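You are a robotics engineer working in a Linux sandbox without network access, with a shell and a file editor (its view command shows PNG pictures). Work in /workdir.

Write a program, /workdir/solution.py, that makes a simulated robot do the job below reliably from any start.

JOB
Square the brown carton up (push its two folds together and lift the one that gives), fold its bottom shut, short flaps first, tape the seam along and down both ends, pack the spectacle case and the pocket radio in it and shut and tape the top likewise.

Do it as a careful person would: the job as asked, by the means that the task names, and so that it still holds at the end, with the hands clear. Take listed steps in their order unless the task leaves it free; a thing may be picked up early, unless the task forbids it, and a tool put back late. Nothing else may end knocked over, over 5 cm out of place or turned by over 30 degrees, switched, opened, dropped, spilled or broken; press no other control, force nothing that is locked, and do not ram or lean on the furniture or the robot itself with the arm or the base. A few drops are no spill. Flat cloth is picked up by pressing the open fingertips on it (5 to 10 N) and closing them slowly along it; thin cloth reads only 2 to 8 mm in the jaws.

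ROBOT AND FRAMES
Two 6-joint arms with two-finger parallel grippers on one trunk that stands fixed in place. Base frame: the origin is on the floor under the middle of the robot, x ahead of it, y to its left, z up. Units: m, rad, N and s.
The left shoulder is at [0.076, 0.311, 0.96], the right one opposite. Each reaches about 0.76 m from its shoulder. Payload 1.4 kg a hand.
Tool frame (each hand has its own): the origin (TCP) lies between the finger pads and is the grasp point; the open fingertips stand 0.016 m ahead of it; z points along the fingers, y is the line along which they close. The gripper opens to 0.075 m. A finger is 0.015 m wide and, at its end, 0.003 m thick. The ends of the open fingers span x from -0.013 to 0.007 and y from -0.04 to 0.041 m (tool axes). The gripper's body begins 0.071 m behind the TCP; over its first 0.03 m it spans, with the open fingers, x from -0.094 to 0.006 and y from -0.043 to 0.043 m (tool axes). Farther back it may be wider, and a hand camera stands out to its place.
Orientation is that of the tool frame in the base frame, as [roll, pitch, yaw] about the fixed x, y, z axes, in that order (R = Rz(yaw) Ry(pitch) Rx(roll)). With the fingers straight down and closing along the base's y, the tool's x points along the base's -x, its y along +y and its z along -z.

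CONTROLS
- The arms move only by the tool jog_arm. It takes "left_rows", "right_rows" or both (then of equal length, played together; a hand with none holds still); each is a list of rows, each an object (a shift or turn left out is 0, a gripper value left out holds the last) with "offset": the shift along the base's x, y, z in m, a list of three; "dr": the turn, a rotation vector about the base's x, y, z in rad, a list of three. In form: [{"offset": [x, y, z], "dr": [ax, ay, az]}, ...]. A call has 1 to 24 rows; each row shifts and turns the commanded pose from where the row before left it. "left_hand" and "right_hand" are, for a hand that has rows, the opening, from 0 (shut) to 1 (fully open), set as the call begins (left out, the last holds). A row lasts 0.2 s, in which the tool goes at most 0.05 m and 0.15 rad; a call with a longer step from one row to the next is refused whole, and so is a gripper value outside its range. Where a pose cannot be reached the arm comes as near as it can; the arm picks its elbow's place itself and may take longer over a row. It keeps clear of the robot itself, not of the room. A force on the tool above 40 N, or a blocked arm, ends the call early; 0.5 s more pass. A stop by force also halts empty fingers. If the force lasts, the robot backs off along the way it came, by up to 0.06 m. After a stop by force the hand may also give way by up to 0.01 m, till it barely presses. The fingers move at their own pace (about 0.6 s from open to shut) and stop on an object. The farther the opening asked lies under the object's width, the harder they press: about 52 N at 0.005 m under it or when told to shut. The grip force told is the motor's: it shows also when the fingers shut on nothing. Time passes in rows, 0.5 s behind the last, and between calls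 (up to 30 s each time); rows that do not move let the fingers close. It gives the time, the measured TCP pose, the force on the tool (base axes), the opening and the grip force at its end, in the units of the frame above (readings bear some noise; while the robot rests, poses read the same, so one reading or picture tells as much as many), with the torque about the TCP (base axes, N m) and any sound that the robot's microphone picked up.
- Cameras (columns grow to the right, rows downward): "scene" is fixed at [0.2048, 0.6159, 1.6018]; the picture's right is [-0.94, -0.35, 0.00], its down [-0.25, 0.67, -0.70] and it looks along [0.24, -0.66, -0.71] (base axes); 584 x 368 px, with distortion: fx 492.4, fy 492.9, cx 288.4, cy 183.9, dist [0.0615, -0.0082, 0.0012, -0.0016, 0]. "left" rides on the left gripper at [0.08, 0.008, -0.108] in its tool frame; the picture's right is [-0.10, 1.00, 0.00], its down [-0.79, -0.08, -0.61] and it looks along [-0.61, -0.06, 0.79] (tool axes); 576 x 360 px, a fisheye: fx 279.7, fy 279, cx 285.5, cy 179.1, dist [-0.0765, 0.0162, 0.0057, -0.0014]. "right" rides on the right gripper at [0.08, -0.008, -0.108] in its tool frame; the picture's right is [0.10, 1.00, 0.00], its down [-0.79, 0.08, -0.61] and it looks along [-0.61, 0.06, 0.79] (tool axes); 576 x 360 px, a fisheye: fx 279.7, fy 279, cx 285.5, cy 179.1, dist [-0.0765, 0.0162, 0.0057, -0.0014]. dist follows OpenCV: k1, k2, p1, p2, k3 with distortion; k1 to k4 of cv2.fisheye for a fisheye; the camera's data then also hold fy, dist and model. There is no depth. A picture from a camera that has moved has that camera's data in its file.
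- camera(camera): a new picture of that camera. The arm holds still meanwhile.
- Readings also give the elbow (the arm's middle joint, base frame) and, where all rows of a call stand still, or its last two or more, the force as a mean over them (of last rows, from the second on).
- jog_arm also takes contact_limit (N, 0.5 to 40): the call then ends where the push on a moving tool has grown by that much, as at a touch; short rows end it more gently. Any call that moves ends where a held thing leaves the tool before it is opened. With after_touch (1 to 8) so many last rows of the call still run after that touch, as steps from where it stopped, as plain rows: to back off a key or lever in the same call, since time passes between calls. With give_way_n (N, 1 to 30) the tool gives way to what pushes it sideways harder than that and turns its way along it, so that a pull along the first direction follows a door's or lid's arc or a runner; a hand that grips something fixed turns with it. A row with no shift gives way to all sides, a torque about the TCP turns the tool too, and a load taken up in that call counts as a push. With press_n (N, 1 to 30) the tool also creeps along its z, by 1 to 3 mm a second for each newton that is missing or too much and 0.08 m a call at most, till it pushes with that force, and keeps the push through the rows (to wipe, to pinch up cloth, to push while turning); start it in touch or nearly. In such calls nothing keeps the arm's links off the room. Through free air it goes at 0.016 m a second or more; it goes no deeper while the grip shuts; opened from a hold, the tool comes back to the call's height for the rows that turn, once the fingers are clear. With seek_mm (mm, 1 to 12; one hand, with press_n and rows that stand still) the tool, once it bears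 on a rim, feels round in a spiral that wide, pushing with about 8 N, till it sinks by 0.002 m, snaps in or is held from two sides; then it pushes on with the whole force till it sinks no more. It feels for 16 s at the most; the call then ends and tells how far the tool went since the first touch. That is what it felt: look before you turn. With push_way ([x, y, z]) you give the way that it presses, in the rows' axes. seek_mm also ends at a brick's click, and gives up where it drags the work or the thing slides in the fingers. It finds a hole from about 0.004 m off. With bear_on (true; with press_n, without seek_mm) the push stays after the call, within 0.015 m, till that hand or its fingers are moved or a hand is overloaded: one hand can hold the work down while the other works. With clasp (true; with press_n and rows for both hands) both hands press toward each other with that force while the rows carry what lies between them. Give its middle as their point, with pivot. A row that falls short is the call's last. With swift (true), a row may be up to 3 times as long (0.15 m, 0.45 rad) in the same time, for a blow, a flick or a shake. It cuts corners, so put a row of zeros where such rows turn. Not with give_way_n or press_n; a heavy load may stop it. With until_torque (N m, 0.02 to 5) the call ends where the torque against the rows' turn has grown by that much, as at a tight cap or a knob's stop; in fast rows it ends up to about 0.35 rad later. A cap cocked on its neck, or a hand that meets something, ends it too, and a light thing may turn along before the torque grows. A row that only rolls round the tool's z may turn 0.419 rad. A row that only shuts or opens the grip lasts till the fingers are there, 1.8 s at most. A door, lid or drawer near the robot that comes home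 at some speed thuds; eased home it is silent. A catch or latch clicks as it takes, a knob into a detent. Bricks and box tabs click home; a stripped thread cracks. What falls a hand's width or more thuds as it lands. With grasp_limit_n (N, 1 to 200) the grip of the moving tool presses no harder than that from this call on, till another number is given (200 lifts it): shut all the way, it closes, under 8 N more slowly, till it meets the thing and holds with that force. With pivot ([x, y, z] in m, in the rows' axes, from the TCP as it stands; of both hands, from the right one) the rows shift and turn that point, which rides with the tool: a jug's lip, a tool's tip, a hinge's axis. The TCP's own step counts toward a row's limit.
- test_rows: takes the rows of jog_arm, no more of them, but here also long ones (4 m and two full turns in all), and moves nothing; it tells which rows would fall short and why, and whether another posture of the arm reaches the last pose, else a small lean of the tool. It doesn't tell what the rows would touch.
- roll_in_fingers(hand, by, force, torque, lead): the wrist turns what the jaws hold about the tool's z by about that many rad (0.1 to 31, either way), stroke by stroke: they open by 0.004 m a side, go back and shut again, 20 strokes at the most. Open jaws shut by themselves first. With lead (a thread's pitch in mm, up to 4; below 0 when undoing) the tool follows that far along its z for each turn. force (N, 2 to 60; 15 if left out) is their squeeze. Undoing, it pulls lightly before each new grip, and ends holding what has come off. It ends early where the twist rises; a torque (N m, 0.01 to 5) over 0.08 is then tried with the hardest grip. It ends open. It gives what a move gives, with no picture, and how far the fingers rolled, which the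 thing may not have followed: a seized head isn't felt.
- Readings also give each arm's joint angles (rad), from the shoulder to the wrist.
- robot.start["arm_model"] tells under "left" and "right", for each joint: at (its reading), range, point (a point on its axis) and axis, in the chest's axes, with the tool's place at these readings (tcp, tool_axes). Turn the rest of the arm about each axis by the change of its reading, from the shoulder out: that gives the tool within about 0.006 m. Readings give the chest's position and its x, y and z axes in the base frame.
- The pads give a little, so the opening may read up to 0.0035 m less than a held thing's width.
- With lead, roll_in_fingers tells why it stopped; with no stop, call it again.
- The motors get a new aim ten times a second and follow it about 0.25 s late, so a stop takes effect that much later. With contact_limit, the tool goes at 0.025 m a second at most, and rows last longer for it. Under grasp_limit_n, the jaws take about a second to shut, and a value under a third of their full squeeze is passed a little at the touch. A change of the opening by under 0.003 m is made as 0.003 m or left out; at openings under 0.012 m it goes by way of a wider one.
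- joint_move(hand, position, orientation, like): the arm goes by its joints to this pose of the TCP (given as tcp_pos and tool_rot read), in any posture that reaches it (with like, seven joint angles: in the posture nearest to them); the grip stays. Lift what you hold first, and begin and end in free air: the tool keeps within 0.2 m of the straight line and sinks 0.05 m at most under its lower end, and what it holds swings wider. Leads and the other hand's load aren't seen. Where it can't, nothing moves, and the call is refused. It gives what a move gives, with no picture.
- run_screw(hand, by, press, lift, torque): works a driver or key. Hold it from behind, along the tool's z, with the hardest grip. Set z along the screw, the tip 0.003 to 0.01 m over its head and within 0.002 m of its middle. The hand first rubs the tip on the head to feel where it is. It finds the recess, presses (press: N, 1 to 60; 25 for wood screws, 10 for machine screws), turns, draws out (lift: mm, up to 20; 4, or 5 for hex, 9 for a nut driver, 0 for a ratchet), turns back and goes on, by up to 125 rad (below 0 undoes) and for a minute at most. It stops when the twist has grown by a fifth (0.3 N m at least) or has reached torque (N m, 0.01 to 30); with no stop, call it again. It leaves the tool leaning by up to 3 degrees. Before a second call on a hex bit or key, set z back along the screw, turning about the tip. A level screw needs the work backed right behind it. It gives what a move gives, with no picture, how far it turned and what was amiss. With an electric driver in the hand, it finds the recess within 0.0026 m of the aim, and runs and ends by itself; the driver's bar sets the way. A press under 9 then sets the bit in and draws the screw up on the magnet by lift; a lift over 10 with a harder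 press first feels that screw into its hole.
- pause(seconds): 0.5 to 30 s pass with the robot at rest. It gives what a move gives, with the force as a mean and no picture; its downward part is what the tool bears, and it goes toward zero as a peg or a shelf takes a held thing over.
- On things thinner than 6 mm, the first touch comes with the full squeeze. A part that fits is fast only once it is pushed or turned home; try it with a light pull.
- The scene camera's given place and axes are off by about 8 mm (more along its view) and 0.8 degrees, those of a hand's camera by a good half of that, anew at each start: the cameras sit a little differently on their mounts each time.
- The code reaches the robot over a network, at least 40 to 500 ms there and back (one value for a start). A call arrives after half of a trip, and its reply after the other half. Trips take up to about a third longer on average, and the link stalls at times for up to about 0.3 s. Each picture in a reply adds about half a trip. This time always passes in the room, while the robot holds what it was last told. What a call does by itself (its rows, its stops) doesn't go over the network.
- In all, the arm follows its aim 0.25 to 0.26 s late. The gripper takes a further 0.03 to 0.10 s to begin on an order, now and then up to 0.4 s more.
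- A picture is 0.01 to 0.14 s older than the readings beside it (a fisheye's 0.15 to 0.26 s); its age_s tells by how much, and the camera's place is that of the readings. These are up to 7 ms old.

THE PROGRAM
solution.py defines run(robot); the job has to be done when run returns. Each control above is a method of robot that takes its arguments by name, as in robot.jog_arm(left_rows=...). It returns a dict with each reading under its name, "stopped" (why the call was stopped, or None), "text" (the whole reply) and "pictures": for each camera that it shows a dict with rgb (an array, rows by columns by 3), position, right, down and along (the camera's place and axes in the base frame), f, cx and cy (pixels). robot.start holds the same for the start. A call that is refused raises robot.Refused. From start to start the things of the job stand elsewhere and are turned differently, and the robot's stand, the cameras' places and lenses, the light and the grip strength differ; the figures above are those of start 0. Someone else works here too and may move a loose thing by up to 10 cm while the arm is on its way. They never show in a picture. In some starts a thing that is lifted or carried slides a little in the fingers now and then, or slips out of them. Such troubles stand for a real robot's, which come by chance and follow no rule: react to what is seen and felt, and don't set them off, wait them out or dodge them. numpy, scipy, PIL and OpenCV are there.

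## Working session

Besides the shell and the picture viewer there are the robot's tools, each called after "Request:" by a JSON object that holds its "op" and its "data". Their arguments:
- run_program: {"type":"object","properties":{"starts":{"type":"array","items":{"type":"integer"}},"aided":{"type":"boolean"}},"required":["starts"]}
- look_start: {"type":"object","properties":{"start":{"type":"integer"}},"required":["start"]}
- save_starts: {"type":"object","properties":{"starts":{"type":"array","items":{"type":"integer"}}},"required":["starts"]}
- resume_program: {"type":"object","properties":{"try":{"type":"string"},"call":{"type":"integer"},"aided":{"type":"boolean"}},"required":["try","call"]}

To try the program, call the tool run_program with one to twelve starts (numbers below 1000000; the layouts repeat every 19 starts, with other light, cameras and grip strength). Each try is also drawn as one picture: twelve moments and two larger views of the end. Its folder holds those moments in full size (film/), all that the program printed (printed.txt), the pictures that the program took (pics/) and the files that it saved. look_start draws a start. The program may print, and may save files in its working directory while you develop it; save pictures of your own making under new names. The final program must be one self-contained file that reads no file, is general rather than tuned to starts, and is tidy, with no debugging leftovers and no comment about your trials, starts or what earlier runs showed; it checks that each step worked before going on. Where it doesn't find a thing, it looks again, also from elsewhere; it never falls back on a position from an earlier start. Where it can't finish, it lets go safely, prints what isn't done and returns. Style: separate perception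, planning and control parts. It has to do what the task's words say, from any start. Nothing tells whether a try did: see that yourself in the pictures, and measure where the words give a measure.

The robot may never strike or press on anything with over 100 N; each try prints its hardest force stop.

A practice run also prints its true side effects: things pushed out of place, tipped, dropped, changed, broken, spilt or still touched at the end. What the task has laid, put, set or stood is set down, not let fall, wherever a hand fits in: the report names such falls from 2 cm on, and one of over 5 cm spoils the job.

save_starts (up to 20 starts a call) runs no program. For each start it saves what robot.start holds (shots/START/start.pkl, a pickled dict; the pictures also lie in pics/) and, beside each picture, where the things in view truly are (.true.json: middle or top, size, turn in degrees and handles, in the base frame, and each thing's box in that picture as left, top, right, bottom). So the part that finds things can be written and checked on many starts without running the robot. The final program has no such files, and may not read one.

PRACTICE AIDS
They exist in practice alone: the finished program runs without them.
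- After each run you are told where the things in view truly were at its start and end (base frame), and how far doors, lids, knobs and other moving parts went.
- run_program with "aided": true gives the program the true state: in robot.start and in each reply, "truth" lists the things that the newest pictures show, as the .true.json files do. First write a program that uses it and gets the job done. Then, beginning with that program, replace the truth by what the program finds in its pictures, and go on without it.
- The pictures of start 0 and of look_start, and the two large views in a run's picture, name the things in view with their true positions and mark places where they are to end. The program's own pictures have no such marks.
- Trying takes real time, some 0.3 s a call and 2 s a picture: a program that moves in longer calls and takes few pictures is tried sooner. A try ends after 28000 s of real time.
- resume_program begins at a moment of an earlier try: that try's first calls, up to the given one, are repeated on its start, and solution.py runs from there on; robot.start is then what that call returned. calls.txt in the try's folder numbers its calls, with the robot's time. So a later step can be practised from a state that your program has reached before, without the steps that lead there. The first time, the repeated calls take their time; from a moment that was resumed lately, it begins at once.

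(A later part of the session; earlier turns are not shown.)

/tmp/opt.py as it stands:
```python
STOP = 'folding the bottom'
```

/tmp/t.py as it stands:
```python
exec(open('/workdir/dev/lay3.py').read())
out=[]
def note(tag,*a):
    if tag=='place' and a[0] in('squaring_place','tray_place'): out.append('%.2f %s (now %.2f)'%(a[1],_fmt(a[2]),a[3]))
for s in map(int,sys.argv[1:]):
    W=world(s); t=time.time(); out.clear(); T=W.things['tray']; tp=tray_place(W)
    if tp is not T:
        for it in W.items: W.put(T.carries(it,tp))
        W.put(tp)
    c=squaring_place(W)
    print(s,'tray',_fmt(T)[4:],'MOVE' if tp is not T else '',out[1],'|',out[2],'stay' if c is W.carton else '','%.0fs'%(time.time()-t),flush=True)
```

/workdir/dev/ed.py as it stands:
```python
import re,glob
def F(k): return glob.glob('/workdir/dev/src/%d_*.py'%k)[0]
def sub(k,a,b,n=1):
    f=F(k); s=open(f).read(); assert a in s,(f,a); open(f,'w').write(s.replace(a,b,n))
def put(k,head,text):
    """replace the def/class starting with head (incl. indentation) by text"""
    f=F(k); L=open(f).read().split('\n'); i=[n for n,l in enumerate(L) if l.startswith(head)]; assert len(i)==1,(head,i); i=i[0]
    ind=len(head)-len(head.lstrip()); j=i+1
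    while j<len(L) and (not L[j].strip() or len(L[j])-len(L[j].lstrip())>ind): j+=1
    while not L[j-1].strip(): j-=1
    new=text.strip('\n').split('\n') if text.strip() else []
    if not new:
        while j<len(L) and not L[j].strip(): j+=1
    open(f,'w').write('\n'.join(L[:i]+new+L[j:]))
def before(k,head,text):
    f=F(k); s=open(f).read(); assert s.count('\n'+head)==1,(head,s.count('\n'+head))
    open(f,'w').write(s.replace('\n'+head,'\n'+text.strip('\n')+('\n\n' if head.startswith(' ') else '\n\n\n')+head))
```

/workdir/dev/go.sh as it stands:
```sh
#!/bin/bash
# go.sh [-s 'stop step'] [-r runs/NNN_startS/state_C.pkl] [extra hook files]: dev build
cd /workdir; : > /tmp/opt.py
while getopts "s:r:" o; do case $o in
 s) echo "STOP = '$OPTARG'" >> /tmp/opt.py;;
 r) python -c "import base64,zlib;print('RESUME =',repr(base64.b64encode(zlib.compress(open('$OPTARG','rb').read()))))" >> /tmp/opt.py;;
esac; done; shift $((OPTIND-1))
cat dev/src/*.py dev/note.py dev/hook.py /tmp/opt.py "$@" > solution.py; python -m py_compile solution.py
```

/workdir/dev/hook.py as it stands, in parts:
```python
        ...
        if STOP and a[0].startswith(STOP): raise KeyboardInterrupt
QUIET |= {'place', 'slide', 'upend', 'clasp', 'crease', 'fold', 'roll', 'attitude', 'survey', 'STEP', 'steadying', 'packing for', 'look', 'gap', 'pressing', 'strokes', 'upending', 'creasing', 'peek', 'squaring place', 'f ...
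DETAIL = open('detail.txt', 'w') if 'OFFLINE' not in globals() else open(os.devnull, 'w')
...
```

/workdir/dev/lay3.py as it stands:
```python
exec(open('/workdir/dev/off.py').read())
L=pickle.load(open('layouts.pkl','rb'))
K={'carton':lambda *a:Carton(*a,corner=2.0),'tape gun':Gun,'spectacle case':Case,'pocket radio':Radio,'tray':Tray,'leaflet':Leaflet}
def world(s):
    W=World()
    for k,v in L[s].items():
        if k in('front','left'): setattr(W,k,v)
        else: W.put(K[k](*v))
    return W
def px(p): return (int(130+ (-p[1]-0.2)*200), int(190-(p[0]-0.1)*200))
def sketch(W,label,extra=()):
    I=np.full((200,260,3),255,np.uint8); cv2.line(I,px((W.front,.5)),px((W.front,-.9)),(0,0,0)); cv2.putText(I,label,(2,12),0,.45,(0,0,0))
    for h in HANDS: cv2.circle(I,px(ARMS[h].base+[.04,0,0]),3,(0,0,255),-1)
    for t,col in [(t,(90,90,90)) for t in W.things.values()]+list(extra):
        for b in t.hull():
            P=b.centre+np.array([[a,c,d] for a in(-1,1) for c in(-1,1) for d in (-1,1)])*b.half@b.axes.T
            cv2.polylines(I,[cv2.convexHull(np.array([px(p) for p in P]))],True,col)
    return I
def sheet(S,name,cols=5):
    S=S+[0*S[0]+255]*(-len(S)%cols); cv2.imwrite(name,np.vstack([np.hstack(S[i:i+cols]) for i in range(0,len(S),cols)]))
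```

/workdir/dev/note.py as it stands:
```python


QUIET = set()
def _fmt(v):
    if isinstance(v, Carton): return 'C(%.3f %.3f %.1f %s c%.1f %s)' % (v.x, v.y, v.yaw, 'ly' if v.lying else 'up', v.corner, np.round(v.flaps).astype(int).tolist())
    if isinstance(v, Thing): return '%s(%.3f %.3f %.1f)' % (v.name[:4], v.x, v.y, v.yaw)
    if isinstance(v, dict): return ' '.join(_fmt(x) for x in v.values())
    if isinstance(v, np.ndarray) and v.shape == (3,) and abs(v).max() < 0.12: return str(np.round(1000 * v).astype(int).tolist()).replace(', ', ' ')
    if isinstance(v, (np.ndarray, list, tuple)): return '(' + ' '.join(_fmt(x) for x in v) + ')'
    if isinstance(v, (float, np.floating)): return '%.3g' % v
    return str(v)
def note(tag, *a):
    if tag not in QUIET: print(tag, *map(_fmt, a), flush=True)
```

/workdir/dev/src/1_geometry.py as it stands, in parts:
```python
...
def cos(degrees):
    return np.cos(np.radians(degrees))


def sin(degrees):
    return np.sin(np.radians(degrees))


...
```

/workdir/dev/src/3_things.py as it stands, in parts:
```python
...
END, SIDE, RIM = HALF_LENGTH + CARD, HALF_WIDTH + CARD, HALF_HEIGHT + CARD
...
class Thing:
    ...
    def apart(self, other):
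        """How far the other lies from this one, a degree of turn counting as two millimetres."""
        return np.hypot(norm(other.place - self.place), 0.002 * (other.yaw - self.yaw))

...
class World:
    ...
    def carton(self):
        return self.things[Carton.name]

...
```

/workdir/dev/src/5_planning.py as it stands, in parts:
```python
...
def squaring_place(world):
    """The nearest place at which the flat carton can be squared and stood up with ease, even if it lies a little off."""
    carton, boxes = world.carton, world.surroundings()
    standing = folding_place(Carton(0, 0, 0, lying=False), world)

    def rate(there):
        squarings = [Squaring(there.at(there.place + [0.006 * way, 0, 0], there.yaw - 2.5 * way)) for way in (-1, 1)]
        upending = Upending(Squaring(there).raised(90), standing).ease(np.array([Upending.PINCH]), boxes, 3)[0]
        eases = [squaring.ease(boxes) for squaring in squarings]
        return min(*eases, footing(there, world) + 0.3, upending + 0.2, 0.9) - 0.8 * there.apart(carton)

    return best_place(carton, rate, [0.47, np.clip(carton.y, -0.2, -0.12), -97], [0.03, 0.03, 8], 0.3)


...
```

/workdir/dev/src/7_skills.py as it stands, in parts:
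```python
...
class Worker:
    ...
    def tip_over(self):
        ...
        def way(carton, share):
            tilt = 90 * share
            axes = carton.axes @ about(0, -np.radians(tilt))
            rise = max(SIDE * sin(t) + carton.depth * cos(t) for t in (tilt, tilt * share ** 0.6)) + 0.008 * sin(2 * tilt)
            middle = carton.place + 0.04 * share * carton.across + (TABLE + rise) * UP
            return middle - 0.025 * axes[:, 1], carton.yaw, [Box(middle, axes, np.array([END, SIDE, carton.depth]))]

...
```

```bash
cd /workdir/dev; cat > /tmp/e.py <<'EOF'
from ed import *
sub(5,"upending + 0.2, 0.9) - 0.8 * there.apart(carton)","upending + 0.1, 0.9) - 0.8 * there.apart(carton)")
sub(5,"-97], [0.03, 0.03, 8], 0.3)","-97], [0.03, 0.03, 8], 0.2)")
EOF
PYTHONPATH=. python /tmp/e.py; export OMP_NUM_THREADS=1 OPENBLAS_NUM_THREADS=1; python /tmp/t.py 10 5 8 > /tmp/o1 2>&1 & python /tmp/t.py 9 11 0 > /tmp/o2 2>&1; wait; cat /tmp/o1 /tmp/o2; cd ..;  sed -n '/STEP turning/,/STEP standing it on/p' runs/085_start32/detail.txt | cut -c1-160; grep -B3 -A3 '^taped' runs/085_start32/detail.txt | tail -16 | cut -c1-170
```

```text
10 tray (0.450 0.166 26.8)  0.98 (0.445 0.179 23.7) (now 0.74) | 0.57 (0.44 -0.201 -108) (now 0.28)  8s
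5 tray (0.562 0.267 168.0)  1.00 (0.561 0.27 168) (now 1.00) | 0.76 (0.515 -0.205 -94.4) (now -0.16)  8s
8 tray (0.568 0.258 -17.0)  1.00 (0.568 0.258 -17.3) (now 1.00) | 0.68 (0.509 -0.193 -96.5) (now -1.36)  8s
9 tray (0.477 0.249 217.0)  1.00 (0.477 0.249 217) (now 1.00) | 0.73 (0.462 -0.232 -102) (now -0.53)  8s
11 tray (0.575 0.276 22.1)  1.00 (0.575 0.276 21.8) (now 1.00) | 0.84 (0.506 -0.206 -88.1) (now 0.42)  8s
0 tray (0.496 0.218 88.0)  0.99 (0.493 0.215 90.5) (now 0.75) | 0.83 (0.493 -0.208 -87) (now -3.69)  8s
STEP turning the carton over
#337 t=623 turning the carton over
place tipping_place 0.997 (0.43 -0.121 -78) 0.235
attitude left 1.3 (-13.1 -4.11 -3.6)
attitude right 0.868 (-14 -6.62 -3.5)
  #344 look ok 0.96/4.1 C(0.425 -0.080 -33.0 up c88.3 [94, 89, 89, 80]) ERR 0 -5 z0.856 y-0.8 t90 c=87 b:95/100/90/91 t:0/-0/1/-0
clasp 0 0.113 [1 -2 3] [0 0 0]
clasp 0 0.112 [0 -2 3] [1 -1 1]
clasp 0.25 0.113 [-4 -6 2] [2 -2 0]
clasp 0.5 0.114 [-2 6 -9] [-2 3 0]
clasp 0.75 0.115 [-2 2 -4] [0 1 2]
clasp 1 0.116 [1 2 0] [0 0 0]
clasp 1 0.116 [3 1 1] [0 0 0]
  #358 look ok 0.95/4.0,0.86/4.2 C(0.437 -0.118 -74.1 up c87.7 [94, 89, 82, 84]) ERR -1 -8 z0.856 y-1.0 t90 c=87 b:95/100/90/91 t:0/-0/0/0
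attitude left 1.32 (-24.8 86.8 0.0173)
attitude right 0.926 (-6.52 57 -10.2)
  #365 look ok 0.94/4.0 C(0.437 -0.118 -73.7 up c87.4 [94, 89, 81, 85]) ERR -0 -8 z0.856 y-0.6 t90 c=87 b:95/100/90/91 t:0/-0/0/0
clasp 0 0.113 [-1 -2 5] [0 -1 5]
clasp 0 0.113 [2 -2 5] [1 -2 -1]
clasp 0.06 0.113 [0 0 -5] [0 0 -3]
clasp 0.125 0.113 [-11 3 -14] [-4 5 2]
clasp 0.25 0.113 [3 1 4] [-2 0 -3]
clasp 0.375 0.113 [1 -1 5] [1 -1 0]
clasp 0.5 0.113 [-4 1 -3] [2 3 5]
clasp 0.625 0.113 [1 1 0] [2 1 5]
clasp 0.75 0.113 [0 1 0] [2 2 9]
clasp 0.875 0.113 [1 -2 20] [3 -2 5]
clasp 1 0.113 [-4 -2 -8] [-4 -2 -13]
clasp 1 0.113 [0 0 -5] [-5 -1 -12]
  #384 look ok 0.70/4.1,0.92/3.9 C(0.483 -0.106 -72.0 up c87.9 [94, 86, 79, 87]) ERR -0 -7 z0.856 y-1.3 t90 c=87 b:95/100/90/90 t:-1/0/1/0
#384 TROUBLE ['turn_over']
  #391 look ok 0.84/3.9 C(0.482 -0.106 -72.0 up c87.7 [94, 86, 80, 89]) ERR -1 -7 z0.856 y-1.3 t90 c=87 b:95/100/90/90 t:-1/0/1/-
place tipping_place 0.997 (0.43 -0.121 -78) 0.802
attitude left 1.32 [0 0 0]
attitude right 1.32 [23 -119 -10]
  #397 look ok 0.90/4.0 C(0.481 -0.105 -71.7 up c87.1 [94, 86, 87, 87]) ERR -2 -7 z0.856 y-1.0 t90 c=87 b:95/100/90/90 t:-1/0/1/-
clasp 0 0.113 [1 -1 4] [0 -1 0]
clasp 0 0.113 [1 -1 4] [0 -1 0]
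clasp 0.333 0.114 [1 1 -8] [2 0 2]
clasp 0.667 0.114 [-5 2 -8] [0 2 0]
clasp 1 0.114 [-3 0 -3] [0 0 0]
clasp 1 0.114 [-2 0 -3] [-1 0 0]
  #410 look ok 0.89/3.9,0.88/3.9 C(0.445 -0.115 -72.3 up c87.6 [94, 84, 87, 87]) ERR -3 -6 z0.856 y-1.3 t90 c=87 b:95/100/90/90 t:-1/0/1/-
attitude left 1.32 (-27.2 85.5 -0.233)
attitude right 0.887 (-2.42 60.9 -14.2)
  #416 look ok 0.91/3.9 C(0.446 -0.116 -71.8 up c87.7 [94, 87, 90, 90]) ERR -1 -7 z0.856 y-0.8 t90 c=87 b:95/100/90/90 t:-1/0/1/0
clasp 0 0.112 [-1 -2 5] [-2 -1 3]
clasp 0 0.112 [1 -4 5] [3 -2 2]
clasp 0.06 0.112 [-2 -2 -6] [1 -1 -5]
clasp 0.125 0.112 [-9 5 -15] [-4 6 -1]
clasp 0.25 0.112 [0 3 -3] [-3 1 1]
clasp 0.375 0.112 [4 -2 12] [2 -2 -1]
clasp 0.5 0.112 [-5 0 -2] [2 3 5]
clasp 0.625 0.112 [3 1 4] [-1 -1 -4]
clasp 0.75 0.112 [-2 -1 -2] [1 0 1]
clasp 0.875 0.112 [2 0 2] [0 -1 -1]
clasp 1 0.112 [0 1 5] [3 2 6]
clasp 1 0.112 [0 1 5] [3 1 4]
  #435 look ok 0.82/3.9,0.57/3.8 C(0.486 -0.105 -70.2 ly c90.0 [0, 0, 0, 0]) ERR -2 -7 z0.813 y-1.8 t180 c=87 b:95/99/90/90 t:-1/0/0/0
STEP standing it on its bottom
```

```bash
cd /workdir/dev; cat > /tmp/e.py <<'EOF'
from ed import *
sub(7,'''            rise = max(SIDE * sin(t) + carton.depth * cos(t) for t in (tilt, tilt * share ** 0.6)) + 0.008 * sin(2 * tilt)
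''','''            rise = max(SIDE * sin(t) + carton.depth * cos(t) for t in (tilt, tilt * share ** 0.6))
            rise += np.interp(share, [0, 0.06, 0.6, 1], [0, 0.018, 0.01, 0])
''')
EOF
PYTHONPATH=. python /tmp/e.py; cd ..; sed -i "s/^QUIET |= {'place',/QUIET |= {'drag', 'rim', 'place',/" dev/hook.py; dev/go.sh
```

```text
(no output)
```

Request:
{"op": "run_program", "data": {"starts": [48,45,33,34,36,37], "aided": true}}

```text
start 48: the program ran to its end; ended at 1193 s after 727 calls; force stops 1, the hardest at 40 N; side effects: none; picture: runs/087_start48/film.png
truly, at the start (base frame, m): spectacle case middle [0.457, 0.122, 0.757], turned 118.0 degrees; brown carton inside top [0.375, -0.116, 0.813], turned -108.0 degrees; pocket radio middle [0.42, 0.196, 0.77], turned -156.0 degrees; brown carton back bottom flap middle [0.288, -0.245, 0.746], turned to 0.0 degrees (shut 90.0, open 0.0); brown carton back wall middle [0.368, -0.27, 0.746], turned to 178.0 degrees (shut 90.0, open 0.0); brown carton front bottom flap middle [0.333, -0.102, 0.737], turned to 0.0 degrees (shut 90.0, open 0.0); brown carton left bottom flap middle [0.347, -0.07, 0.743], turned to 0.0 degrees (shut 90.0, open 0.0); brown carton left wall middle [0.424, -0.094, 0.743], turned to 2.0 degrees (shut 90.0, open 0.0); brown carton right bottom flap middle [0.281, -0.28, 0.739], turned to -0.0 degrees (shut 90.0, open 0.0); brown carton right wall middle [0.357, -0.304, 0.739], turned to 2.0 degrees (shut 90.0, open 0.0); lost property tray middle [0.439, 0.158, 0.742], turned 116.0 degrees; brown carton back top flap middle [0.447, -0.296, 0.746], turned to 0.0 degrees (shut 90.0, open 0.0); brown carton front top flap middle [0.493, -0.153, 0.737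], turned to 0.0 degrees (shut 90.0, open 0.0); brown carton left top flap middle [0.5, -0.118, 0.743], turned to 0.0 degrees (shut 90.0, open 0.0); brown carton right top flap middle [0.433, -0.328, 0.739], turned to -0.0 degrees (shut 90.0, open 0.0); red tape gun middle [0.469, -0.496, 0.764], turned 22.0 degrees
truly, at the end (base frame, m): brown carton middle [0.541, -0.015, 0.782], turned -36.0 degrees; spectacle case middle [0.538, -0.078, 0.76], turned 56.0 degrees; pocket radio middle [0.515, -0.132, 0.773], turned 144.0 degrees; brown carton front top flap middle [0.524, -0.039, 0.853], turned to 50.0 degrees (shut 90.0, open 0.0); brown carton back top flap middle [0.468, -0.115, 0.852], turned to 51.8 degrees (shut 90.0, open 0.0); brown carton left top flap middle [0.436, -0.033, 0.818], turned to 99.5 degrees (shut 90.0, open 0.0); brown carton right top flap middle [0.555, -0.12, 0.826], turned to 87.2 degrees (shut 90.0, open 0.0); brown carton left wall middle [0.405, -0.011, 0.782], turned to 90.2 degrees (shut 90.0, open 0.0); brown carton back wall middle [0.45, -0.139, 0.782], turned to 89.8 degrees (shut 90.0, open 0.0); brown carton right wall middle [0.586, -0.143, 0.782], turned to 90.2 degrees (shut 90.0, open 0.0); brown carton back bottom flap middle [0.473, -0.108, 0.737], turned to 90.0 degrees (shut 90.0, open 0.0); brown carton right bottom flap middle [0.555, -0.12, 0.74], turned to 89.7 degrees (shut 90.0, open 0.0); lost property tray middle [0.439, 0.158, 0.742], turned 116.0 degrees; red tape gun middle [0.453, -0.478, 0.764], turned 40.0 degrees; carton leaflet middle [0.796, -0.141, 0.868], turned -97.0 degrees
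truly, parts that move: brown carton back bottom flap turns from 90 (shut) to 0 (open) degrees: 0 at the start, -8.7 to 90.3 on the way, 90 at the end; brown carton back wall turns from 90 (shut) to 0 (open) degrees: 178 at the start, 45 to 178 on the way, 89.8 at the end; brown carton front bottom flap turns from 90 (shut) to 0 (open) degrees: 0 at the start, -1.4 to 90.5 on the way, 90 at the end; brown carton left bottom flap turns from 90 (shut) to 0 (open) degrees: 0 at the start, 0 to 161.3 on the way, 89.7 at the end; brown carton left wall turns from 90 (shut) to 0 (open) degrees: 2 at the start, 2 to 135 on the way, 90.2 at the end; brown carton right bottom flap turns from 90 (shut) to 0 (open) degrees: -0 at the start, -0.1 to 162.9 on the way, 89.7 at the end; brown carton right wall turns from 90 (shut) to 0 (open) degrees: 2 at the start, 2 to 135 on the way, 90.2 at the end; brown carton back top flap turns from 90 (shut) to 0 (open) degrees: 0 at the start, -0.7 to 89.6 on the way, 51.8 at the end
#0 finding the    #6 survey True cart ERR 4 -2 z0.741 y-0.4 c=2 tape ERR 5 -3 z0.764 y0.4 t0  pock ERR 7 3 z0.770 y-0.6 t0  spec ERR 7 1 z0.757 y-0.0 t0  tray ERR 10 -1 z0.742 y0.0 t0 
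#6 making room #6 squaring the   #50 STOP stopped in row 5 (right hand): the force on the tool passed its limit at 40 N (the readings are from after the stop); the commanded pose is now the me []
#50 TROUBLE ['square_up', 'open_up', 'prise']
Trouble: stopped in row 5 (right hand): the force on the tool passed its limit at 40 N (the readings are from after the stop); the commanded pose is now the measured one.
#130 standing it  #174 folding the  #291 laying the t #316 taping the b   #322 look NO 0.44/5.2 0.44/5.2 tape(0.412 -0.541 40.6) ERR 4 -0 z0.764 y0.6 t0 
  #335 look NO 0.42/4.9 0.42/4.9 tape(0.416 -0.541 40.3) ERR 8 0 z0.764 y0.3 t0 
load 0.732 [-2 0 5] (-0.334 -0.427 -0.534)
taped TTTTTTTTTTT
#415 turning the  #462 standing it  #487 packing the  #518 packing the  #548 folding the  #677 taping the t   #682 look NO 0.41/4.4 0.41/4.4 tape(0.416 -0.541 40.3) ERR 9 -1 z0.764 y0.3 t0 
  #688 look NO 0.53/4.1 0.53/4.1 tape(0.416 -0.541 40.3) ERR 9 -1 z0.764 y0.3 t0 
  #693 look NO 0.46/5.1 0.46/5.1 tape(0.416 -0.541 40.3) ERR 9 -1 z0.764 y0.3 t0 
  #698 look NO 0.49/4.5 0.49/4.5 tape(0.416 -0.541 40.3) ERR 9 -1 z0.764 y0.3 t0 
#698 TROUBLE ['seal', 'take', 'approach', 'inspect']
Trouble: the tape gun is not to be seen as it should be.
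#727 TROUBLE ['seal', 'take', 'approach', 'inspect']
end #727 t=1192 cpu=108

start 45: the program ran to its end; ended at 1270 s after 807 calls; force stops 0; side effects: found tray was pushed out of place; carton back top is still touched; carton front top is still touched; tape gun is still touched; picture: runs/087_start45/film.png
truly, at the start (base frame, m): brown carton middle [0.471, -0.179, 0.737], turned -89.0 degrees; spectacle case middle [0.583, 0.137, 0.757], turned -141.0 degrees; brown carton inside top [0.431, -0.18, 0.813], turned -89.0 degrees; pocket radio middle [0.518, 0.088, 0.77], turned -55.0 degrees; brown carton front bottom flap middle [0.387, -0.18, 0.737], turned to 0.0 degrees (shut 90.0, open 0.0); brown carton back bottom flap middle [0.39, -0.33, 0.746], turned to 0.0 degrees (shut 90.0, open 0.0); brown carton left bottom flap middle [0.39, -0.145, 0.743], turned to 0.0 degrees (shut 90.0, open 0.0); brown carton right bottom flap middle [0.394, -0.365, 0.739], turned to -0.0 degrees (shut 90.0, open 0.0); brown carton back wall middle [0.474, -0.329, 0.746], turned to 178.0 degrees (shut 90.0, open 0.0); brown carton left wall middle [0.47, -0.144, 0.743], turned to 2.0 degrees (shut 90.0, open 0.0); brown carton right wall middle [0.474, -0.364, 0.739], turned to 2.0 degrees (shut 90.0, open 0.0); brown carton front top flap middle [0.555, -0.177, 0.737], turned to 0.0 degrees (shut 90.0, open 0.0); brown carton left top flap middle [0.55, -0.142, 0.743], turned to 0.0 degrees (shut 90.0, open 0.0); brown carton back top flap middle [0.557, -0.327, 0.746], turned to 0.0 degrees (shut 90.0, open 0.0); brown carton right top flap middle [0.554, -0.362, 0.739], turned to -0.0 degrees (shut 90.0, open 0.0)
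truly, at the end (base frame, m): brown carton middle [0.382, 0.157, 0.782], turned -49.0 degrees; brown carton left top flap middle [0.278, 0.162, 0.82], turned to 95.9 degrees (shut 90.0, open 0.0); brown carton front top flap middle [0.353, 0.133, 0.828], turned to 90.3 degrees (shut 90.0, open 0.0); brown carton back top flap middle [0.298, 0.077, 0.828], turned to 90.1 degrees (shut 90.0, open 0.0); red tape gun middle [0.431, -0.027, 0.95], turned -51.0 degrees; brown carton left wall middle [0.252, 0.19, 0.782], turned to 87.4 degrees (shut 90.0, open 0.0); brown carton left bottom flap middle [0.279, 0.162, 0.74], turned to 89.7 degrees (shut 90.0, open 0.0); brown carton back wall middle [0.269, 0.052, 0.782], turned to 92.6 degrees (shut 90.0, open 0.0); brown carton front bottom flap middle [0.353, 0.133, 0.737], turned to 90.0 degrees (shut 90.0, open 0.0); brown carton right top flap middle [0.372, 0.048, 0.824], turned to 90.0 degrees (shut 90.0, open 0.0); brown carton right bottom flap middle [0.372, 0.048, 0.74], turned to 89.7 degrees (shut 90.0, open 0.0); brown carton right wall middle [0.398, 0.02, 0.782], turned to 87.4 degrees (shut 90.0, open 0.0); lost property tray middle [0.533, 0.199, 0.742], turned -148.0 degrees
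truly, parts that move: brown carton front bottom flap turns from 90 (shut) to 0 (open) degrees: 0 at the start, -2.3 to 90.5 on the way, 90 at the end; brown carton back bottom flap turns from 90 (shut) to 0 (open) degrees: 0 at the start, -9 to 90.5 on the way, 90 at the end; brown carton left bottom flap turns from 90 (shut) to 0 (open) degrees: 0 at the start, 0 to 159.8 on the way, 89.7 at the end; brown carton right bottom flap turns from 90 (shut) to 0 (open) degrees: -0 at the start, -0 to 159.5 on the way, 89.7 at the end; brown carton back wall turns from 90 (shut) to 0 (open) degrees: 178 at the start, 45 to 178 on the way, 92.6 at the end; brown carton left wall turns from 90 (shut) to 0 (open) degrees: 2 at the start, 2 to 135 on the way, 87.4 at the end; brown carton right wall turns from 90 (shut) to 0 (open) degrees: 2 at the start, 2 to 135 on the way, 87.4 at the end; brown carton front top flap turns from 90 (shut) to 0 (open) degrees: 0 at the start, -8 to 90.3 on the way, 90.3 at the end
#0 finding the    #6 survey True cart ERR -1 -2 z0.741 y-0.4 t0 c=2 tape ERR -1 -4 z0.764 y-0.3 t0  pock ERR 0 -0 z0.770 y1.1 t0  spec ERR 1 1 z0.757 y-0.2 t0  tray ERR 0 -0 z0.742 y1.8 t0 
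#6 making room #33 squaring the #104 standing it  #128 folding the  #242 laying the t #268 taping the b load 0.727 [-5 -4 0] (0.86 -0.508 -0.597)
taped TTTTTTTTTTT
#348 turning the    #382 STOP stopped in row 3 (left hand): the arm was blocked; the commanded pose is now the measured one []
#382 TROUBLE ['turn_over', 'tip_over', 'clasp']
Trouble: stopped in row 3 (left hand): the arm was blocked; the commanded pose is now the measured one.
#417 standing it  #444 packing the  #486 packing the  #527 folding the  #690 taping the t load 0.473 [-4 -4 -2] (-0.0694 0.217 0.0291)
load 0.657 [-6 -3 -2] (-1.78 1.75 -0.107)
#754 TROUBLE ['seal', 'tape', 'end_tape']
Trouble: the roller does not get over the edge.
load 0.523 [4 4 -1] (0.022 -0.213 0.227)
#807 TROUBLE ['seal', 'tape', 'start_tape']
end #807 t=1270 cpu=98

start 33: the program ran to its end; ended at 1235 s after 720 calls; force stops 0; side effects: none; picture: runs/087_start33/film.png
truly, at the start (base frame, m): brown carton middle [0.472, -0.085, 0.737], turned -77.0 degrees; spectacle case middle [0.486, 0.201, 0.757], turned -89.0 degrees; brown carton inside top [0.433, -0.094, 0.813], turned -77.0 degrees; pocket radio middle [0.484, 0.119, 0.77], turned -3.0 degrees; brown carton right bottom flap middle [0.435, -0.283, 0.739], turned to -0.0 degrees (shut 90.0, open 0.0); brown carton back bottom flap middle [0.423, -0.25, 0.746], turned to 0.0 degrees (shut 90.0, open 0.0); red tape gun middle [0.515, -0.652, 0.764], turned 7.0 degrees; brown carton back wall middle [0.505, -0.232, 0.746], turned to 178.0 degrees (shut 90.0, open 0.0); brown carton front bottom flap middle [0.39, -0.104, 0.737], turned to 0.0 degrees (shut 90.0, open 0.0)
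truly, at the end (base frame, m): brown carton middle [0.539, -0.034, 0.782], turned -39.0 degrees; red tape gun middle [0.52, -0.649, 0.764], turned 8.0 degrees; brown carton back wall middle [0.44, -0.152, 0.782], turned to 89.3 degrees (shut 90.0, open 0.0); brown carton back top flap middle [0.464, -0.122, 0.828], turned to 90.2 degrees (shut 90.0, open 0.0)
truly, parts that move: brown carton right bottom flap turns from 90 (shut) to 0 (open) degrees: -0 at the start, -0.1 to 156.1 on the way, 89.7 at the end; brown carton back bottom flap turns from 90 (shut) to 0 (open) degrees: 0 at the start, -10.3 to 90.4 on the way, 90 at the end; brown carton back wall turns from 90 (shut) to 0 (open) degrees: 178 at the start, 45 to 178 on the way, 89.3 at the end; brown carton front bottom flap turns from 90 (shut) to 0 (open) degrees: 0 at the start, -2.5 to 90.5 on the way, 90 at the end; brown carton left bottom flap turns from 90 (shut) to 0 (open) degrees: 0 at the start, 0 to 159.4 on the way, 89.7 at the end; brown carton left wall turns from 90 (shut) to 0 (open) degrees: 2 at the start, 2 to 135 on the way, 90.7 at the end; brown carton left top flap turns from 90 (shut) to 0 (open) degrees: 0 at the start, 0 to 165 on the way, 99.9 at the end; brown carton front top flap turns from 90 (shut) to 0 (open) degrees: 0 at the start, -8.7 to 90.1 on the way, 90.1 at the end
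#0 finding the    #6 survey True cart ERR 10 -2 z0.742 y-0.4 t0 c=2 tape ERR 10 -7 z0.764 y0.0 t0  pock ERR 11 2 z0.770 y-0.7 t0  spec ERR 11 4 z0.757 y-0.7 t0  tray ERR 15 4 z0.742 y0.8 t0 
#6 making room #33 squaring the #72 standing it  #96 folding the  #214 laying the t   #218 look NO 0.39/8.5 0.39/8.5 tape(0.453 -0.686 7.0) 
#244 taping the b load 0.572 [-10 -5 -2] (0.402 1.67 0.657)
taped TTTTTTTTTTT
#325 turning the  #372 standing it  #398 packing the  #429 packing the  #460 folding the  #590 taping the t load 0.706 [-13 -3 -1] (5.74 -2.09 0.332)
taped TTTTTTTTTTT
#671 putting the  #698 putting the  #718 taking the h The carton is packed and taped.
end #720 t=1235 cpu=81

start 34: the program ran to its end; ended at 1095 s after 654 calls; force stops 0; side effects: found tray was pushed out of place; carton right is still touched; carton left is still touched; picture: runs/087_start34/film.png
truly, at the start (base frame, m): brown carton middle [0.526, -0.253, 0.737], turned -84.0 degrees; spectacle case middle [0.528, 0.08, 0.757], turned -45.0 degrees; brown carton inside top [0.487, -0.257, 0.813], turned -84.0 degrees; pocket radio middle [0.584, 0.021, 0.77], turned 41.0 degrees; brown carton front bottom flap middle [0.443, -0.261, 0.737], turned to 0.0 degrees (shut 90.0, open 0.0); brown carton left bottom flap middle [0.443, -0.226, 0.743], turned to 0.0 degrees (shut 90.0, open 0.0); brown carton back bottom flap middle [0.458, -0.41, 0.746], turned to 0.0 degrees (shut 90.0, open 0.0); brown carton left wall middle [0.522, -0.218, 0.743], turned to 2.0 degrees (shut 90.0, open 0.0); brown carton back wall middle [0.541, -0.402, 0.746], turned to 178.0 degrees (shut 90.0, open 0.0); brown carton left top flap middle [0.602, -0.21, 0.743], turned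 to 0.0 degrees (shut 90.0, open 0.0); brown carton front top flap middle [0.609, -0.244, 0.737], turned to 0.0 degrees (shut 90.0, open 0.0); brown carton back top flap middle [0.624, -0.394, 0.746], turned to 0.0 degrees (shut 90.0, open 0.0)
truly, at the end (base frame, m): brown carton middle [0.436, -0.14, 0.782], turned -79.0 degrees; spectacle case middle [0.395, -0.182, 0.76], turned -168.0 degrees; brown carton inside top [0.36, -0.155, 0.743], turned -79.0 degrees; pocket radio middle [0.343, -0.199, 0.773], turned -77.0 degrees; brown carton left wall middle [0.338, -0.044, 0.782], turned to 90.4 degrees (shut 90.0, open 0.0); brown carton left top flap middle [0.345, -0.082, 0.82], turned to 95.8 degrees (shut 90.0, open 0.0); brown carton left bottom flap middle [0.345, -0.082, 0.741], turned to 89.7 degrees (shut 90.0, open 0.0); brown carton front top flap middle [0.419, -0.143, 0.862], turned to 26.3 degrees (shut 90.0, open 0.0); brown carton front bottom flap middle [0.398, -0.147, 0.737], turned to 89.9 degrees (shut 90.0, open 0.0); brown carton right top flap middle [0.375, -0.226, 0.828], turned to 84.5 degrees (shut 90.0, open 0.0); brown carton right bottom flap middle [0.375, -0.226, 0.741], turned to 89.7 degrees (shut 90.0, open 0.0); brown carton right wall middle [0.382, -0.264, 0.782], turned to 90.4 degrees (shut 90.0, open 0.0); brown carton back bottom flap middle [0.322, -0.161, 0.737], turned to 89.9 degrees (shut 90.0, open 0.0); brown carton back top flap middle [0.304, -0.165, 0.861], turned to 31.5 degrees (shut 90.0, open 0.0); lost property tray middle [0.562, 0.167, 0.742], turned -54.0 degrees; carton leaflet middle [0.844, -0.263, 0.868], turned -98.0 degrees
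truly, parts that move: brown carton front bottom flap turns from 90 (shut) to 0 (open) degrees: 0 at the start, -2.2 to 90.5 on the way, 89.9 at the end; brown carton left bottom flap turns from 90 (shut) to 0 (open) degrees: 0 at the start, 0 to 160.9 on the way, 89.7 at the end; brown carton back bottom flap turns from 90 (shut) to 0 (open) degrees: 0 at the start, -9 to 90.5 on the way, 89.9 at the end; brown carton left wall turns from 90 (shut) to 0 (open) degrees: 2 at the start, 2 to 135 on the way, 90.4 at the end; brown carton back wall turns from 90 (shut) to 0 (open) degrees: 178 at the start, 45 to 178 on the way, 89.6 at the end; brown carton left top flap turns from 90 (shut) to 0 (open) degrees: 0 at the start, 0 to 158.8 on the way, 95.8 at the end; brown carton front top flap turns from 90 (shut) to 0 (open) degrees: 0 at the start, -6 to 60.9 on the way, 26.3 at the end; brown carton back top flap turns from 90 (shut) to 0 (open) degrees: 0 at the start, -0.9 to 60.3 on the way, 31.5 at the end
#0 finding the    #6 survey False cart ERR 5 -7 z0.742 y-0.7 t0 c=2 tape ERR 3 -9 z0.764 y-0.4 t0  pock ERR -4 15 z0.770 y-1.3 t0  spec ERR 9 -4 z0.757 y-0.3 t0  tray ERR 8 1 z0.742 y0.8 t0 
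  #12 survey False cart ERR 5 -7 z0.742 y-0.8 t0 c=2 tape ERR 3 -9 z0.764 y-0.2 t0  pock ERR -8 13 z0.770 y-0.2 t0  spec ERR 10 -3 z0.757 y-0.3 t0  tray ERR 7 1 z0.742 y1.2 t0 
  #18 survey True cart ERR 4 -7 z0.742 y-0.8 t0 c=2 tape  pock ERR 11 -6 z0.770 y-1.3 t0  spec ERR 9 -3 z0.757 y-0.3 t0  tray ERR 10 -5 z0.742 y1.7 t0 
#18 making room #47 squaring the #108 standing it  #132 folding the  #249 laying the t #275 taping the b load 0.652 [-11 -4 1] (0.843 -0.802 1.8)
taped TTTTTTTTTTT
#358 turning the  #405 standing it  #430 packing the  #463 packing the  #498 folding the  #601 TROUBLE ['fold_top', 'fold_long_flaps', 'move_carton', 'shift', 'clasp']
Trouble: the carton is not between the fingertips.
#627 TROUBLE ['fold_top', 'fold_long_flaps', 'move_carton', 'shift', 'clasp']
Trouble: the carton is not between the fingertips.
#654 TROUBLE ['fold_top', 'fold_long_flaps', 'move_carton', 'shift', 'clasp']
end #654 t=1095 cpu=97

start 36: the program ran to its end; ended at 1278 s after 818 calls; force stops 0; side effects: none; picture: runs/087_start36/film.png
truly, at the start (base frame, m): brown carton middle [0.473, -0.094, 0.737], turned -69.0 degrees; spectacle case middle [0.558, 0.113, 0.757], turned 104.0 degrees; brown carton inside top [0.436, -0.108, 0.813], turned -69.0 degrees; pocket radio middle [0.54, 0.193, 0.77], turned -169.0 degrees; brown carton left bottom flap middle [0.386, -0.09, 0.743], turned to 0.0 degrees (shut 90.0, open 0.0); brown carton front bottom flap middle [0.395, -0.124, 0.737], turned to 0.0 degrees (shut 90.0, open 0.0); brown carton left wall middle [0.46, -0.061, 0.743], turned to 2.0 degrees (shut 90.0, open 0.0); brown carton back bottom flap middle [0.449, -0.264, 0.746], turned to 0.0 degrees (shut 90.0, open 0.0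); brown carton back wall middle [0.527, -0.234, 0.746], turned to 178.0 degrees (shut 90.0, open 0.0); brown carton left top flap middle [0.535, -0.032, 0.743], turned to 0.0 degrees (shut 90.0, open 0.0); brown carton front top flap middle [0.551, -0.064, 0.737], turned to 0.0 degrees (shut 90.0, open 0.0); brown carton back top flap middle [0.605, -0.203, 0.746], turned to 0.0 degrees (shut 90.0, open 0.0)
truly, at the end (base frame, m): brown carton middle [0.544, -0.037, 0.782], turned -37.0 degrees; brown carton left top flap middle [0.438, -0.054, 0.82], turned to 95.9 degrees (shut 90.0, open 0.0); brown carton back top flap middle [0.474, -0.129, 0.828], turned to 90.3 degrees (shut 90.0, open 0.0); brown carton left wall middle [0.408, -0.031, 0.782], turned to 90.2 degrees (shut 90.0, open 0.0); brown carton back wall middle [0.451, -0.159, 0.782], turned to 89.8 degrees (shut 90.0, open 0.0); brown carton front top flap middle [0.521, -0.067, 0.828], turned to 90.3 degrees (shut 90.0, open 0.0); brown carton right top flap middle [0.556, -0.142, 0.824], turned to 90.0 degrees (shut 90.0, open 0.0); brown carton right wall middle [0.587, -0.165, 0.782], turned to 90.2 degrees (shut 90.0, open 0.0)
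truly, parts that move: brown carton left bottom flap turns from 90 (shut) to 0 (open) degrees: 0 at the start, 0 to 157.3 on the way, 89.7 at the end; brown carton front bottom flap turns from 90 (shut) to 0 (open) degrees: 0 at the start, -0.8 to 90.5 on the way, 90 at the end; brown carton left wall turns from 90 (shut) to 0 (open) degrees: 2 at the start, 2 to 135 on the way, 90.2 at the end; brown carton back bottom flap turns from 90 (shut) to 0 (open) degrees: 0 at the start, -8.3 to 90.3 on the way, 90 at the end; brown carton back wall turns from 90 (shut) to 0 (open) degrees: 178 at the start, 45 to 178 on the way, 89.8 at the end; brown carton left top flap turns from 90 (shut) to 0 (open) degrees: 0 at the start, 0 to 159 on the way, 95.9 at the end; brown carton front top flap turns from 90 (shut) to 0 (open) degrees: 0 at the start, -8.9 to 90.3 on the way, 90.3 at the end; brown carton back top flap turns from 90 (shut) to 0 (open) degrees: 0 at the start, -0.9 to 90.3 on the way, 90.3 at the end
#0 finding the    #6 survey True cart ERR 2 -5 z0.742 y0.2 t0 c=2 tape ERR 4 -8 z0.764 y-0.8 t0  pock ERR 4 -0 z0.770 y-0.4 t0  spec ERR 3 -2 z0.757 y-0.6 t0  tray ERR 4 -0 z0.742 y0.4 t0 
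#6 making room #33 squaring the #113 standing it  #137 folding the  #251 laying the t   #282 look NO 0.49/6.1 0.49/6.1 tape(0.443 -0.583 39.5) ERR 1 -3 z0.764 y-1.5 t0 
#287 taping the b   #293 look NO 0.54/5.8 0.54/5.8 tape(0.442 -0.586 40.4) ERR 0 -6 z0.764 y-0.6 t0 
  #306 look NO 0.42/6.1 0.42/6.1 tape(0.442 -0.587 39.8) ERR -1 -7 z0.764 y-1.2 t0 
load 0.767 [-13 1 7] (-0.501 0.299 0.761)
taped TTTTTTTTTTT
#382 turning the  #429 standing it  #453 packing the  #483 packing the  #513 folding the  #614 TROUBLE ['fold_top', 'fold_long_flaps', 'move_carton', 'shift', 'clasp']
Trouble: the carton is not between the fingertips.
#691 taping the t load 0.76 [-8 -1 5] (-0.243 0.117 0.0389)
taped TTTTTTTTTTT
#769 putting the  #796 putting the  #816 taking the h The carton is packed and taped.
end #818 t=1278 cpu=100

start 37: the program ran to its end; ended at 1389 s after 774 calls; force stops 0; side effects: none; picture: runs/087_start37/film.png
truly, at the start (base frame, m): brown carton middle [0.462, -0.156, 0.737], turned -77.0 degrees; spectacle case middle [0.451, 0.243, 0.757], turned -69.0 degrees; brown carton inside top [0.424, -0.165, 0.813], turned -77.0 degrees; pocket radio middle [0.477, 0.166, 0.77], turned 17.0 degrees; brown carton left bottom flap middle [0.377, -0.14, 0.743], turned to 0.0 degrees (shut 90.0, open 0.0); brown carton front bottom flap middle [0.381, -0.175, 0.737], turned to 0.0 degrees (shut 90.0, open 0.0); brown carton left wall middle [0.455, -0.122, 0.743], turned to 2.0 degrees (shut 90.0, open 0.0); brown carton back bottom flap middle [0.413, -0.321, 0.746], turned to 0.0 degrees (shut 90.0, open 0.0); brown carton left top flap middle [0.533, -0.105, 0.743], turned to 0.0 degrees (shut 90.0, open 0.0); brown carton front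 top flap middle [0.544, -0.138, 0.737], turned to 0.0 degrees (shut 90.0, open 0.0); brown carton back wall middle [0.495, -0.303, 0.746], turned to 178.0 degrees (shut 90.0, open 0.0); brown carton back top flap middle [0.577, -0.284, 0.746], turned to 0.0 degrees (shut 90.0, open 0.0); lost property tray middle [0.464, 0.205, 0.742], turned -71.0 degrees
truly, at the end (base frame, m): brown carton middle [0.554, -0.03, 0.782], turned -37.0 degrees; brown carton left top flap middle [0.448, -0.047, 0.82], turned to 96.2 degrees (shut 90.0, open 0.0); brown carton back top flap middle [0.484, -0.122, 0.828], turned to 90.3 degrees (shut 90.0, open 0.0); brown carton back wall middle [0.461, -0.152, 0.782], turned to 89.7 degrees (shut 90.0, open 0.0); brown carton left wall middle [0.418, -0.024, 0.782], turned to 90.3 degrees (shut 90.0, open 0.0); brown carton front top flap middle [0.531, -0.06, 0.828], turned to 90.1 degrees (shut 90.0, open 0.0); brown carton right top flap middle [0.566, -0.135, 0.824], turned to 90.0 degrees (shut 90.0, open 0.0); brown carton right wall middle [0.597, -0.158, 0.782], turned to 90.3 degrees (shut 90.0, open 0.0); lost property tray middle [0.464, 0.205, 0.742], turned -71.0 degrees
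truly, parts that move: brown carton left bottom flap turns from 90 (shut) to 0 (open) degrees: 0 at the start, 0 to 160.6 on the way, 89.7 at the end; brown carton front bottom flap turns from 90 (shut) to 0 (open) degrees: 0 at the start, -1.5 to 90.5 on the way, 89.9 at the end; brown carton left wall turns from 90 (shut) to 0 (open) degrees: 2 at the start, 2 to 135 on the way, 90.3 at the end; brown carton back bottom flap turns from 90 (shut) to 0 (open) degrees: 0 at the start, -10 to 90.5 on the way, 90 at the end; brown carton left top flap turns from 90 (shut) to 0 (open) degrees: 0 at the start, 0 to 159.7 on the way, 96.2 at the end; brown carton front top flap turns from 90 (shut) to 0 (open) degrees: 0 at the start, -8.6 to 90.1 on the way, 90.1 at the end; brown carton back wall turns from 90 (shut) to 0 (open) degrees: 178 at the start, 45 to 178 on the way, 89.7 at the end; brown carton back top flap turns from 90 (shut) to 0 (open) degrees: 0 at the start, -1.1 to 90.3 on the way, 90.3 at the end
#0 finding the    #6 survey True cart ERR -0 -10 z0.742 y-1.0 t0 c=2 tape ERR -4 -11 z0.764 y-1.0 t0  pock ERR 5 -5 z0.770 y-2.3 t0  spec ERR 4 -3 z0.757 y-0.2 t0  tray ERR 5 2 z0.742 y1.0 t0 
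#6 making room #6 squaring the #62 standing it  #86 folding the  #203 laying the t #230 taping the b   #236 look NO 0.55/5.0 0.55/5.0 tape(0.427 -0.642 35.0) ERR -7 -11 z0.764 y-0.0 t0 
  #249 look NO 0.53/5.0 0.53/5.0 tape(0.426 -0.643 34.8) ERR -8 -11 z0.764 y-0.2 t0 
load 0.76 [-7 -1 2] (0.699 6.43 -0.178)
taped TTTTTTTTTTT
#324 turning the  #372 standing it  #397 packing the  #429 packing the  #459 folding the  #559 TROUBLE ['fold_top', 'fold_long_flaps', 'move_carton', 'shift', 'clasp']
Trouble: the carton is not between the fingertips.
#633 taping the t   #639 look NO 0.52/4.3 0.52/4.3 tape(0.426 -0.643 34.8) ERR -10 -5 z0.764 y-4.2 t0 
load 0.72 [-7 -2 6] (0.143 -1.29 0.549)
taped TTTTTTTTTTT
taped TTTTTTTTTTT
#730 putting the    #734 look NO 0.50/5.4 0.47/5.4 tape(0.427 -0.648 38.8) 
  #744 look NO 0.50/4.4 0.50/4.4 tape(0.442 -0.654 39.2) ERR -3 -9 z0.764 y0.2 t0 
#772 putting the  #772 taking the h The carton is packed and taped.
end #774 t=1389 cpu=97
```

```bash
cd /workdir; awk '/STEP folding the top/{f=1} f' runs/087_start34/detail.txt | grep -v '^fold\|^crease\|^peek' | tail -48 | cut -c1-150; for s in 36 37; do awk '/STEP folding the top/{f=1} f' runs/087_start$s/detail.txt | grep -B12 -A1 TROUBLE | cut -c1-150; done
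```

```text
attitude right 0.513 (-6.59 4.94 7.65)
strokes ((0 -0.04 157 0) (1 -0.033 106 6)) (0.678 0.513)
attitude left 0.493 (27.8 1.71 4.5)
attitude right 0.513 (-6.59 4.94 7.65)
strokes ((0 0 157 0) (1 -0.033 106 6)) (0.493 0.513)
  #527 look ok 0.74/3.9 0.74/3.9 C(0.422 -0.123 -81.8 up c90.2 [4, -2, 0, -1]) ERR 3 0 z0.782 y0.5 t90 c=87 b:90/90/90/90 t:0/-0/-1/0
creasing 0.439 76
creasing 0.535 84
  #568 look ok 0.92/3.7 C(0.422 -0.115 -82.9 up c90.2 [92, 82, -1, 31]) ERR 6 -0 z0.782 y-0.3 t90 c=87 b:90/90/90/90 t:96/81/32/0
  #586 look ok 0.91/3.7 C(0.418 -0.121 -83.8 up c90.2 [92, 87, 31, 25]) ERR 7 -2 z0.782 y0.0 t90 c=90 b:90/90/90/90 t:96/85/26/32
place taping_place 0.514 (0.502 -0.0786 -38.8) -4.75
attitude left 1.32 [0 0 0]
attitude right 0.615 (12.8 -4.2 9.85)
  #593 look ok 0.90/3.7 C(0.417 -0.122 -83.9 up c90.2 [92, 86, 31, 25]) ERR 6 -3 z0.782 y-0.1 t90 c=90 b:90/90/90/90 t:96/85/26/32
clasp 0 0.113 [0 -1 0] [1 -1 3]
clasp 0 0.113 [0 -1 0] [1 0 1]
clasp 0.167 0.114 [6 0 -2] [0 -2 -2]
clasp 0.333 0.114 [3 2 -2] [-1 1 0]
clasp 0.5 0.109 [3 1 2] [-7 6 2]
clasp 0.667 0.0873 [12 -10 17] [-20 20 3]
#601 TROUBLE ['fold_top', 'fold_long_flaps', 'move_carton', 'shift', 'clasp']
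  #609 look ok 0.06/5.5,0.86/3.6 C(0.385 -0.142 -81.6 up c90.2 [92, 86, 33, 26]) ERR 5 -3 z0.782 y-0.9 t90 c=90 b:90/90/90/90 t:96/85/26/32
  #613 look ok 0.88/3.6 C(0.384 -0.141 -81.6 up c90.2 [92, 86, 33, 26]) ERR 4 -2 z0.782 y-0.9 t90 c=90 b:90/90/90/90 t:96/85/26/32
place taping_place 0.514 (0.502 -0.0786 -38.8) -4.34
attitude left 1.32 [0 0 0]
attitude right 0.61 (12.5 -1.26 3.3)
  #619 look ok 0.85/3.6 C(0.384 -0.141 -81.1 up c90.2 [92, 86, 30, 24]) ERR 4 -2 z0.782 y-0.4 t90 c=90 b:90/90/90/90 t:96/85/26/32
clasp 0 0.112 [0 -2 0] [1 0 3]
clasp 0 0.112 [0 -1 0] [2 -1 1]
clasp 0.143 0.112 [1 0 -2] [0 0 -2]
clasp 0.286 0.112 [2 1 -1] [0 0 1]
clasp 0.429 0.108 [-1 -1 3] [-5 6 2]
clasp 0.571 0.083 [15 -17 26] [-20 20 2]
#627 TROUBLE ['fold_top', 'fold_long_flaps', 'move_carton', 'shift', 'clasp']
  #635 look ok 0.09/4.9,0.89/3.5 C(0.361 -0.155 -81.3 up c90.1 [92, 86, 34, 24]) ERR 3 -3 z0.782 y-1.1 t90 c=90 b:90/90/90/90 t:96/85/26/32
  #639 look ok 0.90/3.5 C(0.361 -0.154 -81.2 up c90.1 [92, 87, 34, 24]) ERR 3 -2 z0.782 y-1.0 t90 c=90 b:90/90/90/90 t:96/85/26/32
place taping_place 0.514 (0.502 -0.0786 -38.8) -4.13
attitude left 1.32 [0 0 0]
attitude right 0.646 (14.3 -0.566 5.09)
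  #645 look ok 0.84/3.6 C(0.361 -0.154 -80.6 up c90.1 [92, 89, 30, 25]) ERR 3 -2 z0.782 y-0.4 t90 c=90 b:90/90/90/90 t:96/85/26/32
clasp 0 0.112 [1 -1 2] [0 1 3]
clasp 0 0.112 [1 -1 0] [1 0 0]
clasp 0.125 0.113 [1 -1 -1] [0 -2 -2]
clasp 0.25 0.112 [0 0 -2] [-1 0 2]
clasp 0.375 0.112 [-3 1 -3] [-3 1 1]
clasp 0.5 0.106 [4 0 2] [-5 9 1]
clasp 0.625 0.084 [16 -12 20] [-19 17 4]
#654 TROUBLE ['fold_top', 'fold_long_flaps', 'move_carton', 'shift', 'clasp']
peek creased
  #599 look ok 0.93/3.6 C(0.423 -0.134 -83.6 up c90.3 [93, 90, 30, 26]) ERR -0 1 z0.782 y0.0 t90 c=90 b:90/-/90/90 t:96/84/26/31
place taping_place 0.513 (0.502 -0.084 -38.5) -5.01
attitude left 1.32 [0 0 0]
attitude right 0.562 (12.2 -0.0881 16.5)
  #606 look ok 0.90/3.6 C(0.423 -0.134 -83.7 up c90.3 [93, 90, 30, 24]) ERR -0 0 z0.782 y-0.1 t90 c=90 b:90/-/90/90 t:96/84/26/31
clasp 0 0.117 [1 3 -2] [0 -4 1]
clasp 0 0.117 [-2 0 -4] [-1 -1 0]
clasp 0.167 0.116 [4 0 2] [2 0 -2]
clasp 0.333 0.117 [2 1 -1] [0 0 1]
clasp 0.5 0.112 [3 0 4] [-5 6 2]
clasp 0.667 0.0977 [9 -5 12] [-14 14 1]
#614 TROUBLE ['fold_top', 'fold_long_flaps', 'move_carton', 'shift', 'clasp']
  #622 look ok 0.15/4.6,0.90/3.5 C(0.399 -0.146 -71.2 up c90.2 [93, 90, 29, 25]) ERR -1 -1 z0.782 y0.0 t90 c=90 b:90/-/90/90 t:96/84/26/31
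  #544 look ok 0.94/3.7 C(0.416 -0.130 -84.0 up c90.3 [90, 90, 32, 26]) ERR -5 -5 z0.782 y-0.4 t90 c=90 b:90/-/90/90 t:96/85/26/32
place taping_place 0.513 (0.502 -0.084 -38.5) -4.84
attitude left 1.32 [0 0 0]
attitude right 0.555 (14.3 -2.07 6.35)
  #550 look ok 0.86/3.7 C(0.415 -0.131 -84.2 up c90.3 [83, 90, 31, 25]) ERR -6 -6 z0.782 y-0.6 t90 c=90 b:90/-/90/90 t:96/85/26/32
clasp 0 0.114 [0 1 0] [0 0 1]
clasp 0 0.114 [0 0 0] [0 0 1]
clasp 0.167 0.114 [4 -1 0] [0 -2 -1]
clasp 0.333 0.114 [3 1 -1] [0 0 0]
clasp 0.5 0.113 [0 1 -1] [-4 3 1]
clasp 0.667 0.108 [1 -1 2] [-5 7 2]
clasp 0.833 0.0903 [18 -6 18] [-15 10 4]
#559 TROUBLE ['fold_top', 'fold_long_flaps', 'move_carton', 'shift', 'clasp']
  #567 look ok 0.30/5.3,0.89/3.7 C(0.420 -0.143 -74.2 up c90.3 [85, 90, 32, 26]) ERR -6 -6 z0.782 y-0.3 t90 c=90 b:90/90/90/- t:96/84/26/32
```

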